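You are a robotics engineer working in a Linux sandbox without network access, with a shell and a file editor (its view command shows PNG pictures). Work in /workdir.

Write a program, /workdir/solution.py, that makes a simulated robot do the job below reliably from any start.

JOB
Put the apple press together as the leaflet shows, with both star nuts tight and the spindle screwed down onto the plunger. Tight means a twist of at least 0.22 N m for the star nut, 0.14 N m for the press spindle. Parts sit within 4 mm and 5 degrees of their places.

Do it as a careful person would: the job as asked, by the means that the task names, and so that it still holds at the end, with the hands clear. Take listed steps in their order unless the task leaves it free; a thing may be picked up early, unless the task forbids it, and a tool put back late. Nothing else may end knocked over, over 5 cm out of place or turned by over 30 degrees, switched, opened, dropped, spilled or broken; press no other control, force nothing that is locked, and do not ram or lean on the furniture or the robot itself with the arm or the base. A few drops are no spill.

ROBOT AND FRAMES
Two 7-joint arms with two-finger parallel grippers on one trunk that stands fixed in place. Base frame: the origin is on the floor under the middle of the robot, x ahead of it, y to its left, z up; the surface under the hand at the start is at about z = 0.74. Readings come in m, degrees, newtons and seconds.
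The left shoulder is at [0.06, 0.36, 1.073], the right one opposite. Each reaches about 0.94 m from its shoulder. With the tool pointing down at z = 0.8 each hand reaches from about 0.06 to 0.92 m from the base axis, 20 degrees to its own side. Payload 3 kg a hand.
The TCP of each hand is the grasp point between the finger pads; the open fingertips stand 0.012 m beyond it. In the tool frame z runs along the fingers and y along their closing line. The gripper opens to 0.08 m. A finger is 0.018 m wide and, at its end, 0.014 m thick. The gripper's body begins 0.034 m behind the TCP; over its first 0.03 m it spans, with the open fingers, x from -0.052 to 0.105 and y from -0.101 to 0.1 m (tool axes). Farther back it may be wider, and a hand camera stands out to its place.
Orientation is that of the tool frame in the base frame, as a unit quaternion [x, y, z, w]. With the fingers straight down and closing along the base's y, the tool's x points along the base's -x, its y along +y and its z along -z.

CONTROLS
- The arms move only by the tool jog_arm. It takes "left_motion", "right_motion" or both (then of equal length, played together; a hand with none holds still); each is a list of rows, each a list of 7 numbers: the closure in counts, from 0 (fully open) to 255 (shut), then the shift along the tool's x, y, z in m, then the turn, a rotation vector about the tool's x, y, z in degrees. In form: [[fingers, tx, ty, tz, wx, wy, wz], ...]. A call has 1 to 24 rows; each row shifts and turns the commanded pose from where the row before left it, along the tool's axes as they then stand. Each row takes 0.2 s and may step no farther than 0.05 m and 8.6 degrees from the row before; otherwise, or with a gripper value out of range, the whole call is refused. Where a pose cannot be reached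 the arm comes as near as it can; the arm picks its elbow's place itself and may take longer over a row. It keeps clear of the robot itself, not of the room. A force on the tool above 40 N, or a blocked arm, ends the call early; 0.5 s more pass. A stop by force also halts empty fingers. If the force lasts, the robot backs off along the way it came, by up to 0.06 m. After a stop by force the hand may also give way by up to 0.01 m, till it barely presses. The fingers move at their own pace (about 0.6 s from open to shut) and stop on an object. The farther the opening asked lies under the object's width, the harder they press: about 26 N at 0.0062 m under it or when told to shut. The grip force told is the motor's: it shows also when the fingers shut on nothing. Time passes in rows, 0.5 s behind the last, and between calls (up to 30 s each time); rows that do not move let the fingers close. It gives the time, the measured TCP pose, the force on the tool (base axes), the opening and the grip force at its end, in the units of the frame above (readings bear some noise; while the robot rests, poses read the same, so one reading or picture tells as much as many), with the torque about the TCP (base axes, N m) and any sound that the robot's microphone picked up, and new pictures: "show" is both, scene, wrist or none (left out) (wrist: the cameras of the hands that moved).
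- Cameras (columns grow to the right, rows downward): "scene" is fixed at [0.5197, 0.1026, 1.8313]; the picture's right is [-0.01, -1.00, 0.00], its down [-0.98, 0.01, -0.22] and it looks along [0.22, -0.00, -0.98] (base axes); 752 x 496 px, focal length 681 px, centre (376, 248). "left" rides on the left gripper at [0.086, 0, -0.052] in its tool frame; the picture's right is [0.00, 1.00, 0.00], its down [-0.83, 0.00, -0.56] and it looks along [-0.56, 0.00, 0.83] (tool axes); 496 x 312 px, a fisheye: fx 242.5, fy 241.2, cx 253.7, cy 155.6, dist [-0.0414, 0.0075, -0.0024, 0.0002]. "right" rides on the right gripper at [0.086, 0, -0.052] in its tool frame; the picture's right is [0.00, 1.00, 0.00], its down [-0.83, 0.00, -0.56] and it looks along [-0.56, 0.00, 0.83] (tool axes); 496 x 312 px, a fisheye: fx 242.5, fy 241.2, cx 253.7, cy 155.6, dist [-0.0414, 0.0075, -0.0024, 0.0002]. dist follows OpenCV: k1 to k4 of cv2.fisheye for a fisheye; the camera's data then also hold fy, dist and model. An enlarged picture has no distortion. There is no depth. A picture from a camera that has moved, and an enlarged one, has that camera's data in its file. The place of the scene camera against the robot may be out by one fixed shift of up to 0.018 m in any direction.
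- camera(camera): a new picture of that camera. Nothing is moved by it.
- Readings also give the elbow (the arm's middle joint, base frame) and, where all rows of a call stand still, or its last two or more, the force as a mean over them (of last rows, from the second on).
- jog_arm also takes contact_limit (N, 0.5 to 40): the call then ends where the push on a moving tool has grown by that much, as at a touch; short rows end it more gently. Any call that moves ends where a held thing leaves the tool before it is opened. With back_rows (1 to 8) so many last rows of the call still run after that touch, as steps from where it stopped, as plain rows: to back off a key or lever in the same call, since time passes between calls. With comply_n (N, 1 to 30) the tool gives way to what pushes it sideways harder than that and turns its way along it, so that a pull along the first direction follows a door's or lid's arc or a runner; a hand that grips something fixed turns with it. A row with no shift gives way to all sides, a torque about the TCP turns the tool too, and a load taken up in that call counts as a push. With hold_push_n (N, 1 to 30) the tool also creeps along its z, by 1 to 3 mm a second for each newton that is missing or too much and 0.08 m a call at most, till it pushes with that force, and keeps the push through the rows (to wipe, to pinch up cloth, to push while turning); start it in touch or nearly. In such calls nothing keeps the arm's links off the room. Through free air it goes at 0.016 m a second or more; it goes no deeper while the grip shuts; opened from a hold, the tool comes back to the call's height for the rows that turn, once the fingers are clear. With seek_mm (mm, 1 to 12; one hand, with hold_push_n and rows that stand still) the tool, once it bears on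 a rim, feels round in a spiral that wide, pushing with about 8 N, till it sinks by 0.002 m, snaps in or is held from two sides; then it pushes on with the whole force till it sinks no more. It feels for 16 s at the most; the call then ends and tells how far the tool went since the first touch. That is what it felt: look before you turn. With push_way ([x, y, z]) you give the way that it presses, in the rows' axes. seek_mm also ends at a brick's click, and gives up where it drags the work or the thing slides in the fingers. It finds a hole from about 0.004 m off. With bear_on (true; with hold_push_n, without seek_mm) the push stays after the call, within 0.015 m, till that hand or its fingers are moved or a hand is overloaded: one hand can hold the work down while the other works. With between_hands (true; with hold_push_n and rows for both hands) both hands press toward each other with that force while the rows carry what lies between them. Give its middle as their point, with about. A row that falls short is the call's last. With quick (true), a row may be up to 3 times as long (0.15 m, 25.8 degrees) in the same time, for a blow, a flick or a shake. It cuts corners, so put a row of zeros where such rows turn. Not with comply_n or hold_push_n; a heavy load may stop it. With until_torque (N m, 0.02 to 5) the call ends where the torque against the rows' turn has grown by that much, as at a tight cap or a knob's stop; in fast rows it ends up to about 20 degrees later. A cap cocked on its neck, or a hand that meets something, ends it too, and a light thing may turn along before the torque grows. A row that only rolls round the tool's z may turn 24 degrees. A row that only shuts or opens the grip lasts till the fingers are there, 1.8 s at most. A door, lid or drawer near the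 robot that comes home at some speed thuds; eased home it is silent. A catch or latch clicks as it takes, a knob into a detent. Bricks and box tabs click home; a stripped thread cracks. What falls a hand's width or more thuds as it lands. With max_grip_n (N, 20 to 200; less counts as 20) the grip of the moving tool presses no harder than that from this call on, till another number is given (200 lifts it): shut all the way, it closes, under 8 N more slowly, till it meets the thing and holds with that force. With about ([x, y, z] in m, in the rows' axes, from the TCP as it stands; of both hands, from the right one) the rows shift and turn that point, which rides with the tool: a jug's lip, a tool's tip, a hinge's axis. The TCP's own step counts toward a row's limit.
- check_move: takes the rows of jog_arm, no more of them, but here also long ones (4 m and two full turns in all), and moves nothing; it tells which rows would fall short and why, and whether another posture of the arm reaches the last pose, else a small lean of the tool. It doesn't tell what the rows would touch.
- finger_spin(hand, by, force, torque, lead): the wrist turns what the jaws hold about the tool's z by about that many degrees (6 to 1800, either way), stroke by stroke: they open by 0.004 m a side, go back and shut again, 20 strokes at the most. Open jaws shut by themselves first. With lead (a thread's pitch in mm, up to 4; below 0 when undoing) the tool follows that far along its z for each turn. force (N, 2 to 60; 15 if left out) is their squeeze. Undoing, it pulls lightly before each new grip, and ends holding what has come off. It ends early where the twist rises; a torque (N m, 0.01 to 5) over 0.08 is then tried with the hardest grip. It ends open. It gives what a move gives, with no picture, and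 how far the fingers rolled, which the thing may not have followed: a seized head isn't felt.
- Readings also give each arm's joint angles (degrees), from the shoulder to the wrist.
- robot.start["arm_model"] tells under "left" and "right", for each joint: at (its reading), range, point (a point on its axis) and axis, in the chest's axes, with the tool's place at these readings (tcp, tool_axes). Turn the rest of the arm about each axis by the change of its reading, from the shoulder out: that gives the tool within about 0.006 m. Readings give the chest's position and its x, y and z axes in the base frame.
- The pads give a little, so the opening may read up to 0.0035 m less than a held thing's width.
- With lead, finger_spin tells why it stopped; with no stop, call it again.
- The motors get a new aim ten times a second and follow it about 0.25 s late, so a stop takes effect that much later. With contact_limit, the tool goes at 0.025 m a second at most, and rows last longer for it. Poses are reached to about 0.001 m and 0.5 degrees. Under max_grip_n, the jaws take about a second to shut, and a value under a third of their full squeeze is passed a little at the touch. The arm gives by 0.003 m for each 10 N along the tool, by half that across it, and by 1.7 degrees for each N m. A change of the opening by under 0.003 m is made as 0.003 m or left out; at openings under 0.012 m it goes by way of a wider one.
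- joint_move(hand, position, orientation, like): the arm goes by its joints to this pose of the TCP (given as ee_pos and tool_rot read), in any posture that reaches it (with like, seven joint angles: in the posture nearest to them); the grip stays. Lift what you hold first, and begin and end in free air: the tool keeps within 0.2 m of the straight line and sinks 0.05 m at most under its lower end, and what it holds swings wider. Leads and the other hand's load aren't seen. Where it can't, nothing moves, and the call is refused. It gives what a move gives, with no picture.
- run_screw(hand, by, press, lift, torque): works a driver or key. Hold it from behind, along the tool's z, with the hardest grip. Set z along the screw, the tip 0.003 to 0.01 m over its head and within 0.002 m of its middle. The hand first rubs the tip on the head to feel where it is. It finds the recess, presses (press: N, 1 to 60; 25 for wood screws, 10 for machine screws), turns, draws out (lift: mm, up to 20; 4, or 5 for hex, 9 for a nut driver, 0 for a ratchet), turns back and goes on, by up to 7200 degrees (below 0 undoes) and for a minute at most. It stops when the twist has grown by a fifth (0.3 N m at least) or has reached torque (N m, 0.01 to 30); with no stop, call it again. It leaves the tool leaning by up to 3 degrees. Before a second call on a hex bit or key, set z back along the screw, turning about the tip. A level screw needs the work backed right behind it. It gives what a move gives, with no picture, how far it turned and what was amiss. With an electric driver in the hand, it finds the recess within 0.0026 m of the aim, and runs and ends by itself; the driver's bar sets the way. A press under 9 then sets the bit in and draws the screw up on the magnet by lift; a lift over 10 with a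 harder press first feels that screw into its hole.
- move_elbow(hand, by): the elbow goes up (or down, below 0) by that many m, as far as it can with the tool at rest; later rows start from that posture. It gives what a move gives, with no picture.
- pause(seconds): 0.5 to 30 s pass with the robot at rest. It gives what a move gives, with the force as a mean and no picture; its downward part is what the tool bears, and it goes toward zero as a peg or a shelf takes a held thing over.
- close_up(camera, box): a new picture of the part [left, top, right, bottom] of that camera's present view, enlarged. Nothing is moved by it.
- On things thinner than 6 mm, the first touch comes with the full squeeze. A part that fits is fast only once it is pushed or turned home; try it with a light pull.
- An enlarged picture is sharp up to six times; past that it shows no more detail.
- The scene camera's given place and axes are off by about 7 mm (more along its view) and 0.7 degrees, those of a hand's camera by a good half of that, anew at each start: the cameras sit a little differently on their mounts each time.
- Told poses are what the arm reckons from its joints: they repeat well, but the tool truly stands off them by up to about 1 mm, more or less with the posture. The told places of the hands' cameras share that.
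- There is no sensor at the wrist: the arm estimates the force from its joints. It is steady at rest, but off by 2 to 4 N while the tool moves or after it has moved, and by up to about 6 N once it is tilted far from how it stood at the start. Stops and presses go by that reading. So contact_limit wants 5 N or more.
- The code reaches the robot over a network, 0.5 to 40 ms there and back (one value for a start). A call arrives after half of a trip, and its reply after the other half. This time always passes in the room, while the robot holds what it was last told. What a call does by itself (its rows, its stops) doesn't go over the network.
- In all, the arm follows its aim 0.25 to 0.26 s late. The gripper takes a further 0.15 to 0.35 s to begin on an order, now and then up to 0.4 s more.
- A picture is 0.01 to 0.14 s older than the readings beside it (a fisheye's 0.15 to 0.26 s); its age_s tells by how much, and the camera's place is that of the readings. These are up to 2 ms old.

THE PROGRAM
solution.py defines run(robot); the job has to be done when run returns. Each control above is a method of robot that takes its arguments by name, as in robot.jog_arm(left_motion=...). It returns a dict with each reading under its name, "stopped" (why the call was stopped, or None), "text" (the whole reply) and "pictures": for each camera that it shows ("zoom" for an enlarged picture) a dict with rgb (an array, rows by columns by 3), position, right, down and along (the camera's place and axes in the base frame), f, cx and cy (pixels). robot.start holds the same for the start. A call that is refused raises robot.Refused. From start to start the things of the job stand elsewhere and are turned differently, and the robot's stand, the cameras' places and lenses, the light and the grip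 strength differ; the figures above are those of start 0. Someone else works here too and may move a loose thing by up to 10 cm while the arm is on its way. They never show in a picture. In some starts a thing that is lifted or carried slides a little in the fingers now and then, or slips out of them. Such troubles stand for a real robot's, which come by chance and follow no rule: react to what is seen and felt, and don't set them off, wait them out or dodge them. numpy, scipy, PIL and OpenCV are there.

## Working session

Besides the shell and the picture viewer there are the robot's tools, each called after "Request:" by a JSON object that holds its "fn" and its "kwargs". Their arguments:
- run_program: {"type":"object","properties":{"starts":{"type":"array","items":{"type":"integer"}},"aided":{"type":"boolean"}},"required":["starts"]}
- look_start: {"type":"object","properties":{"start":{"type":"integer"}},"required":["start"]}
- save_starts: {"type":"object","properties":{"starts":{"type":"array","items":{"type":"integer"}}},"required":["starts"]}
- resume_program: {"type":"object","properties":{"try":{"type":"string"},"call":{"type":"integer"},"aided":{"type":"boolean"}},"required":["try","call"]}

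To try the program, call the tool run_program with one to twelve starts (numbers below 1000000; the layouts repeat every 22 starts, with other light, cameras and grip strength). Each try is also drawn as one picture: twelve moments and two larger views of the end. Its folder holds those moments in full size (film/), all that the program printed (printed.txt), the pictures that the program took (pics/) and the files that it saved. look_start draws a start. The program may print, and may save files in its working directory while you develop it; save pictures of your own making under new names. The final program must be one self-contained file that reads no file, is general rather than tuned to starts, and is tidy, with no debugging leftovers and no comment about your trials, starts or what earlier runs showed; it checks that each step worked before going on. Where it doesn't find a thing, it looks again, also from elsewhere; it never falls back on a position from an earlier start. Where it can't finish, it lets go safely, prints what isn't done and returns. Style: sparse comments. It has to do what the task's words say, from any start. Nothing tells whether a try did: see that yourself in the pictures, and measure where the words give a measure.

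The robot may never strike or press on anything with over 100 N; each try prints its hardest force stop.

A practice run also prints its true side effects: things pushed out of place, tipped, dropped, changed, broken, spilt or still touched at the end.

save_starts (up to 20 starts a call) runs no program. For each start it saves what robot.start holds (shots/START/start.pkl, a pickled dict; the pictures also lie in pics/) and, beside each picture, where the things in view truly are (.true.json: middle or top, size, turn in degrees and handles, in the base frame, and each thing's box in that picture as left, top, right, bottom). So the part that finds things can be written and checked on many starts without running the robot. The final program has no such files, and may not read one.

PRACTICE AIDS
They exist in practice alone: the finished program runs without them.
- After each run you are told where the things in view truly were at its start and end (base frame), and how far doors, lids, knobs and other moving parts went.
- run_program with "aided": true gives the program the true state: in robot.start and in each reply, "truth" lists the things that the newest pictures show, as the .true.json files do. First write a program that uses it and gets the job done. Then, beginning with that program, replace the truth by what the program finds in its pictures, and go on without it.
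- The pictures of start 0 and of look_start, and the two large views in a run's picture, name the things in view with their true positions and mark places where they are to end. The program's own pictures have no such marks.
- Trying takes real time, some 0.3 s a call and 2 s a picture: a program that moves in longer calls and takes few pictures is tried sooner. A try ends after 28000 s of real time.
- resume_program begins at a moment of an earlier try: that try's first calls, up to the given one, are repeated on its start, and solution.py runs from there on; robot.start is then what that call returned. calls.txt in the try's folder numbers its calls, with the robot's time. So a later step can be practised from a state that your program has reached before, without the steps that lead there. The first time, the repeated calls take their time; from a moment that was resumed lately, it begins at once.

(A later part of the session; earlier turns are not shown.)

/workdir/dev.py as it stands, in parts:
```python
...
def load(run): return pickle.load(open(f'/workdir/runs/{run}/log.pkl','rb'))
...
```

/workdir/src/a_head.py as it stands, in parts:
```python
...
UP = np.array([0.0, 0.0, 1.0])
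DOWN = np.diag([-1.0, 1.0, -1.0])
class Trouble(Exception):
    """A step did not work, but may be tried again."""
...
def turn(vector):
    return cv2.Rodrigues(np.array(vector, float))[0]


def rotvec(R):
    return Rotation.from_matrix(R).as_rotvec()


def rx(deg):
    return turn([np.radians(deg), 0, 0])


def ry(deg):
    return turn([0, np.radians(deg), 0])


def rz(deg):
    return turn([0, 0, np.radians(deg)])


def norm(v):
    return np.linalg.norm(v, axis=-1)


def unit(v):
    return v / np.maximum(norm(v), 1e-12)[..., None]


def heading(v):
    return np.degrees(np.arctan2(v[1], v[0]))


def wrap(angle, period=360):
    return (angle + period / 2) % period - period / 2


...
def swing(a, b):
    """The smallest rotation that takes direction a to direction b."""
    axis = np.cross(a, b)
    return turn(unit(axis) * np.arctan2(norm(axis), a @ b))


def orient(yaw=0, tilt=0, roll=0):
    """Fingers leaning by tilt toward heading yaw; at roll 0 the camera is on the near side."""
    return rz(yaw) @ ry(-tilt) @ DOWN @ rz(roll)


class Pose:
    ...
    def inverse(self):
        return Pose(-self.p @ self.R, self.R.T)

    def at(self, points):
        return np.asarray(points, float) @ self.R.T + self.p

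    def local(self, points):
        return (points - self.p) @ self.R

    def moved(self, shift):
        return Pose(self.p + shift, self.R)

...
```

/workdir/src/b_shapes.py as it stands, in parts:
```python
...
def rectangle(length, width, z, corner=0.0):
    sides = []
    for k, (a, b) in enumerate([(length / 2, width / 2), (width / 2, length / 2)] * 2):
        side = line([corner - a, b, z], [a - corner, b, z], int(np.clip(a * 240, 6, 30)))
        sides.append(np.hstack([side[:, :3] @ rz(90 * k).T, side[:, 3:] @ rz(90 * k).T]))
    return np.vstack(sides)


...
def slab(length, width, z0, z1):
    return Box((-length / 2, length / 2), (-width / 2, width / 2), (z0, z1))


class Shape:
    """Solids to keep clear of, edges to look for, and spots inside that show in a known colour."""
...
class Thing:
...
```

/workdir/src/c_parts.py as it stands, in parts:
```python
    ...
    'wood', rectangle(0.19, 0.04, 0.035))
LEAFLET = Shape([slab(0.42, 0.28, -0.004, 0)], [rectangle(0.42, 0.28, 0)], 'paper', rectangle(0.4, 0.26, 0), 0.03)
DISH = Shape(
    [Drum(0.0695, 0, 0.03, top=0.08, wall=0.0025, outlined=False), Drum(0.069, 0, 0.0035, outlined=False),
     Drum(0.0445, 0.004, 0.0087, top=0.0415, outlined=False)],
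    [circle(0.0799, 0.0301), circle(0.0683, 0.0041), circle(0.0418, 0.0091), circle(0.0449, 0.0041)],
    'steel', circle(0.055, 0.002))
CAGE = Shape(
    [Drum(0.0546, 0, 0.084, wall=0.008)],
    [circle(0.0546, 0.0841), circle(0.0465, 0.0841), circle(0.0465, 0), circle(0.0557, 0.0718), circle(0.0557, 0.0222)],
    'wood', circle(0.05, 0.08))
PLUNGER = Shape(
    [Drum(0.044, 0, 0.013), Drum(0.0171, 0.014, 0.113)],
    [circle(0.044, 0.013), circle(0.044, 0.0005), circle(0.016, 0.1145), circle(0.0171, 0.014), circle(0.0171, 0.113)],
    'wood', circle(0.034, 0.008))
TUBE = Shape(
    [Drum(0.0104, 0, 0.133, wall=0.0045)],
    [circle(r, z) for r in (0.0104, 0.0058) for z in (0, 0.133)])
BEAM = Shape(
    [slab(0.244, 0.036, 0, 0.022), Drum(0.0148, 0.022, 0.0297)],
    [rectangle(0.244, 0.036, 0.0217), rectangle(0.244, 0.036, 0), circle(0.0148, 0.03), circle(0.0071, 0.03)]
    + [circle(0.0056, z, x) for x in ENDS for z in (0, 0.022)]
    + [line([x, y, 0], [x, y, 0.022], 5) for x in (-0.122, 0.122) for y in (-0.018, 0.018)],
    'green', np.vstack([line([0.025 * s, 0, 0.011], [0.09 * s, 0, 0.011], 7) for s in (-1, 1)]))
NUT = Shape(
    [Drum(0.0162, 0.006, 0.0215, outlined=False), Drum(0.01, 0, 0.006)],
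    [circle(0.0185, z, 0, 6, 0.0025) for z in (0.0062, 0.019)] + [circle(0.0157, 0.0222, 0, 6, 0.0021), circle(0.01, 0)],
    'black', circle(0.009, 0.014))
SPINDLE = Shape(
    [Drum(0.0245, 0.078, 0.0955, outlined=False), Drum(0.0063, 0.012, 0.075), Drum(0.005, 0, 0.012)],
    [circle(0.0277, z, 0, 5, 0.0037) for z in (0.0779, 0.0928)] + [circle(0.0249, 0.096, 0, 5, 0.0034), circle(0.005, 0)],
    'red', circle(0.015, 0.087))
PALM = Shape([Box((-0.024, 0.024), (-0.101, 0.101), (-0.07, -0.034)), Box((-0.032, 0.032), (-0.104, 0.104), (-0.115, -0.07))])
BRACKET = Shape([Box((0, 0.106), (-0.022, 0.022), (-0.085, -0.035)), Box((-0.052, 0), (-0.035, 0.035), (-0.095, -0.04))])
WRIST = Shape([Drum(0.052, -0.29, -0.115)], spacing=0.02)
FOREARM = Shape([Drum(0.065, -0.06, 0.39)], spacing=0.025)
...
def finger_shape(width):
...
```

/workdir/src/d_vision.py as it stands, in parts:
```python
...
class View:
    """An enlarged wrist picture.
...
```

```bash
cd /workdir && python3 - <<'E'
s=open('src/c_parts.py').read()
s=s.replace("LEAFLET = Shape([slab(0.42, 0.28, -0.004, 0)], [rectangle(0.42, 0.28, 0)], 'paper', rectangle(0.4, 0.26, 0), 0.03)",
"LEAFLET = Shape([slab(0.42, 0.297, -0.008, 0)], [rectangle(0.42, 0.297, 0)], 'paper', rectangle(0.38, 0.26, 0), 0.03)")
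open('src/c_parts.py','w').write(s)
E
cat > src/e_arm.py <<'E'


# ---------------------------------------------------------------- arms

OPEN = 0.08
CAMERA = Pose([0.086, 0, -0.052], np.array([[0, 1, 0], [-0.8274, 0, -0.5615], [-0.5615, 0, 0.8274]]).T)
UPPER_ARM, LOWER_ARM = 0.3266, 0.3928


def facing(point, distance, R):
    """The tool pose whose camera has the point straight ahead."""
    return Pose(point - R @ CAMERA.at([0, 0, distance]), R)


def backed(tool, distance):
    return tool.moved(-distance * tool.axis)


class Arm:
    def __init__(self, robot, side):
        self.robot, self.side = robot, side
        self.sign = 1 if side == 'left' else -1
        self.shoulder = np.add(robot.start['chest position'], robot.start['arm_model'][side]['point'][0])
        self.lens = robot.start['pictures'][side]
        self.read(robot.start)
        self.aim = self.pose
        self.opening = OPEN
        self.mount = np.zeros(6)
        self.shift = self.other = None
        self.load = self.grasp = self.grip = None

    def read(self, reply):
        def value(name):
            return reply[f'{self.side}_{name}']
        self.pose = Pose(value('ee_pos'), Rotation.from_quat(value('tool_rot')).as_matrix())
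        self.width, self.moment, self.stopped = value('width'), np.array(value('moment')), reply.get('stopped')

    def wrist(self, tool):
        out = unit((tool.p - 0.207 * tool.axis - self.shoulder) * [1, 1, 0])
        return tool.p - 0.207 * tool.axis - 0.088 * swing(-UP, tool.axis) @ out

    def spare_reach(self, tool):
        return UPPER_ARM + LOWER_ARM - norm(self.wrist(tool) - self.shoulder)

    def roll(self, tool):
        """The last joint's angle from the middle of its range."""
        level = DOWN @ swing(tool.axis, -UP) @ tool.R
        return wrap(heading(level[:, 0]) + heading(tool.p - self.shoulder) - 45 * self.sign)

    def reaches(self, tool):
        return 0.004 < self.spare_reach(tool) < 0.42 and abs(self.roll(tool)) < 150

    def strain(self, tool):
        """How awkward a tool pose is for the arm."""
        out = unit((tool.p - self.shoulder) * [1, 1, 0])
        lean = min(tool.axis @ out, 0) ** 2 + np.cross(out, tool.axis)[2] ** 2
        return 2 * lean + 0.6 * (self.roll(tool) / 150) ** 4 + 10 * max(0.03 - self.spare_reach(tool), 0)

    def links(self, tool, width):
        """Fingers, palm, camera bracket, wrist and forearm."""
        wrist = self.wrist(tool)
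        reach = min(norm(wrist - self.shoulder), UPPER_ARM + LOWER_ARM - 1e-6)
        back = unit(self.shoulder - wrist)
        along = (reach ** 2 + LOWER_ARM ** 2 - UPPER_ARM ** 2) / (2 * reach)
        elbow = along * back + np.sqrt(max(LOWER_ARM ** 2 - along ** 2, 0)) * unit(UP - back * back[2])
        hand = [Thing(shape, tool) for shape in (finger_shape(round(width, 3)), PALM, BRACKET, WRIST)]
        return hand + [Thing(FOREARM, Pose(wrist, swing(UP, unit(elbow))))]

    def sweep(self, start, corners, goal, about=(0, 0, 0), step=0.04):
        """Poses along which the tool's point about passes the corners; the last joint stays off its stops."""
        points = np.array([start.at(about), *corners, goal.at(about)])
        lengths = norm(np.diff(points, axis=0)) + 1e-6
        turning = lengths * (norm(np.diff(points, axis=0)[:, :2]) > 0.3 * lengths)
        turning = turning / turning.sum() if turning.any() else lengths / lengths.sum()
        leans = [rotvec(swing(-UP, pose.axis)) for pose in (start, goal)]
        rolls = [self.roll(pose) - heading(pose.p - self.shoulder) + 45 * self.sign for pose in (start, goal)]
        if abs(wrap(rolls[1] - rolls[0])) < 20:
            rolls[1] = rolls[0] + wrap(rolls[1] - rolls[0])
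        angle = abs(rolls[1] - rolls[0]) + np.degrees(norm(leans[1] - leans[0]))
        poses, done = [], 0.0
        for a, b, length, share in zip(points, points[1:], lengths, turning):
            n = int(np.ceil((length + np.radians(angle * share) * norm(np.array(about))) / step))
            n = max(n, int(np.ceil(angle * share / 8)))
            poses += poses[-1:]
            for t in np.arange(1, n + 1) / n:
                u = done + share * t
                R = turn(leans[0] + u * (leans[1] - leans[0])) @ DOWN @ rz(rolls[0] + u * (rolls[1] - rolls[0]))
                poses.append(Pose(a + t * (b - a) - R @ about, R))
            done += share
        return poses

    def rows(self, poses):
        counts = int(np.clip(round(255 * (1 - self.opening / OPEN)), 0, 255))
        steps = [a.inverse() @ b for a, b in zip([self.aim] + poses, poses)]
        return {self.side + '_motion': [[counts, *map(float, s.p), *map(float, np.degrees(rotvec(s.R)))] for s in steps]}

    def can_follow(self, poses):
        try:
            return 'fall short' not in self.robot.check_move(**self.rows(poses[::-(len(poses) // 24 + 1)][::-1]))['text']
        except self.robot.Refused:
            return False

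    def follow(self, poses, **options):
        """Run through the poses; returns whether a touch or a twist ended that early."""
        poses = poses + poses[-1:] * 2
        while poses:
            batch, poses = poses[:24], poses[24:]
            self.read(self.robot.jog_arm(**self.rows(batch), **options))
            self.shift = None
            if self.stopped:
                way = unit(batch[-1].p - self.aim.p)
                on_line = Pose(self.aim.p + way * (way @ (self.pose.p - self.aim.p)), self.aim.R)
                self.aim = on_line if 'contact_limit' in options and 'left the tool' not in self.stopped else self.pose
            else:
                self.aim = batch[-1]
            if self.load:
                self.carry()
            if self.stopped:
                return True
        return False

    def carry(self):
        if self.width < self.grasp.width * 0.4:
            part, self.load = self.load, None
            part.lose(self.pose @ self.grip)
            raise Trouble(f'the {part.name} slipped out of the {self.side} hand')
        self.load.pose = self.pose @ self.grip

    def move(self, goal, step=0.02, **options):
        return self.follow(self.sweep(self.aim, [], goal, step=step), **options)

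    def feel(self, goal, step, limit=6):
        """Move gently; returns whether something is in the way. A single stop may be the force reading's noise."""
        for attempt in range(8):
            before = self.pose.p
            if not self.move(goal, min(step, 0.002) if attempt else step, contact_limit=limit):
                return False
            if norm(self.pose.p - before) < 0.0012:
                break
        return True

    def arrive(self, goal):
        """After a move through free air: take out what the aim is off by."""
        for _ in range(2):
            if norm(self.pose.p - goal.p) < 0.002 and norm(rotvec(self.pose.R.T @ goal.R)) < 0.015:
                return
            self.rest()
            self.aim = self.pose
            if norm(self.pose.p - goal.p) > 0.015:
                break
            self.move(goal)
        if norm(self.pose.p - goal.p) > 0.005:
            raise Trouble(f'the {self.side} hand fell short of its goal')

    def settle(self, goal, point):
        """Bring a point of the tool to within a few tenths of a millimetre of where goal has it."""
        self.move(goal, 0.01)
        for _ in range(5):
            error = goal.at(point) - self.pose.at(point)
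            if norm(error[:2]) < 0.0003 or norm(error) > 0.005:
                break
            self.move(self.aim.moved(error * [0.7, 0.7, 0.3]))

    def set_opening(self, opening):
        self.opening = opening
        self.follow([self.aim])

    def rest(self, seconds=0.6):
        self.read(self.robot.pause(seconds=seconds))

    def look(self, points, margin=0.03):
        """An enlarged picture around the points."""
        if self.shift is None:
            self.rest()
            self.shift = np.zeros(3)
        Q = (self.pose @ CAMERA).local(np.atleast_2d(points))
        angle = np.arctan2(norm(Q[:, :2]), Q[:, 2])
        uv = unit(Q[:, :2]) * (self.lens['f'] * angle * (1 + self.lens['dist'][0] * angle ** 2))[:, None]
        size = np.array(self.lens['rgb'].shape[1::-1])
        uv = np.clip(uv + [self.lens['cx'], self.lens['cy']], 0, size)
        half = np.clip(np.ptp(uv, axis=0).max() / 2 + margin * self.lens['f'] / norm(Q).mean(), 30, size.min() / 2 - 1)
        middle = np.clip((uv.min(0) + uv.max(0)) / 2, half, size - half)
        reply = self.robot.close_up(camera=self.side, box=[*map(float, middle - half), *map(float, middle + half)])
        screens = self.other.links(self.other.pose, self.other.width)
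        return View(reply['pictures']['zoom'], self.pose, self.width, self.mount, self.shift, screens)

    def look_ahead(self, margin):
        return self.look((self.pose @ CAMERA).at([0, 0, 0.4]), margin)
E
cat > src/f_kit.py <<'E'


# ---------------------------------------------------------------- the kit

class Grasp:
    """The tool's pose in a part's frame, the opening to come with, and the width it then holds."""

    def __init__(self, point, R, opening, width, cost=0.0, back=0.0):
        self.pose, self.opening, self.width, self.cost = backed(Pose(point, R), back), opening, width, cost


def stem_grasps(opening, width, kinds):
    return [Grasp([0, 0, z], orient(0, tilt, roll), opening, width, cost, back)
            for z, tilt, back, cost in kinds for roll in (0, 180)]


def wall_grasps(radius, slope, width, kinds):
    return [Grasp([-radius, 0, z], orient(0, slope, roll) @ ry(lean), 0.024 + width, width, cost)
            for z, lean, cost in kinds for roll in (90, -90) for lean in {lean, -lean}]


def resting(shape, R):
    """The pose of a shape that lies on the origin in attitude R."""
    return Pose(-(R @ shape.middle) * [1, 1, 0] - UP * (shape.surface @ R[2]).min(), R)


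class Part(Thing):
    """A loose thing.

    yaws are the turns under which it looks different, tumbles the attitudes other than upright in which it can lie,
    entry how far it is lowered into its place, and play how far off it may be on the way in.
    """

    def __init__(self, name, shape, yaws=(0,), tumbles=(), grasps=(), entry=0.0, play=0.0, wobble=0.003, spin=15):
        super().__init__(shape)
        self.name, self.grasps, self.entry, self.play, self.wobble = name, grasps, entry, play, wobble
        self.rests = [resting(shape, R) for R in (np.eye(3), *tumbles)]
        self.yaws = [yaws] + [yaws if R[2, 2] < -0.9 else range(0, 360, 8) for R in tumbles]
        self.spins = [Pose(R=rz(angle)) for angle in range(0, 360, spin)]
        self.ends = [Pose()] + [Pose(2 * shape.middle, rx(180))] * (shape in (TUBE, CAGE))
        self.last, self.seat, self.refuted = None, None, []

    @property
    def slack(self):
        return [0.004, 0.004, 0.0007, self.wobble, self.wobble, 0.1]

    def lose(self, last=None):
        self.pose, self.last = None, last or self.pose or self.last


def new_dish():
    grasps = wall_grasps(0.0765, 20, 0.004, [(0.023, 0, 0), (0.024, 20, 0.6)])
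    return Part('juice dish', DISH, grasps=grasps, entry=0.008, play=0.002)


def new_cage():
    grasps = wall_grasps(0.0505, 0, 0.0095, [(0.062, 0, 0), (0.069, 15, 0.6), (0.077, 30, 1.5)])
    return Part('cage', CAGE, tumbles=[ry(90)], grasps=grasps, entry=0.005, play=0.002)


def new_plunger():
    grasps = stem_grasps(0.06, 0.0335, [(0.09, 0, 0, 0), (0.095, 20, 0, 0.4), (0.1, 40, 0, 0.8), (0.095, 65, 0.004, 1.2)])
    return Part('plunger', PLUNGER, tumbles=[ry(105)], grasps=grasps, entry=0.08, play=0.002)


def new_tube():
    grasps = stem_grasps(0.045, 0.0205, [(0.098, 75, 0, 0), (0.105, 68, 0, 0.1), (0.113, 62, 0, 0.3), (0.113, 55, 0, 0.4),
                                         (0.113, 40, 0, 0.5), (0.113, 10, 0, 0.6), (0.11, 60, 0.007, 0.8)])
    return Part('spacer tube', TUBE, tumbles=[ry(90)], grasps=grasps, entry=0.167, play=0.0012, wobble=0.015)


def new_beam():
    grasps = stem_grasps(0.06, 0.036, [(0.0145, 0, 0, 0), (0.016, 12, 0, 0.3), (0.017, 22, 0, 0.6)])
    return Part('cross beam', BEAM, range(0, 180, 5), grasps=grasps, entry=0.034, play=0.0008, spin=180)


def new_nut():
    grasps = stem_grasps(0.056, 0.0355, [(0.0145, 0, 0, 0), (0.016, 15, 0, 0.2), (0.0165, 28, 0, 0.4), (0.017, 40, 0, 0.7)])
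    return Part('star nut', NUT, (0, 20, 40), [ry(180)], grasps, entry=0.0032, play=0.0007)


def new_spindle():
    grasps = stem_grasps(OPEN, 0.052, [(0.087, 0, 0, 0), (0.088, 15, 0, 0.1), (0.09, 28, 0, 0.3), (0.091, 42, 0, 0.7)])
    return Part('spindle', SPINDLE, (0, 18, 36, 54), [ry(75), ry(180)], grasps, entry=0.026, play=0.0015, wobble=0.04)
E
```

```text
(no output)
```

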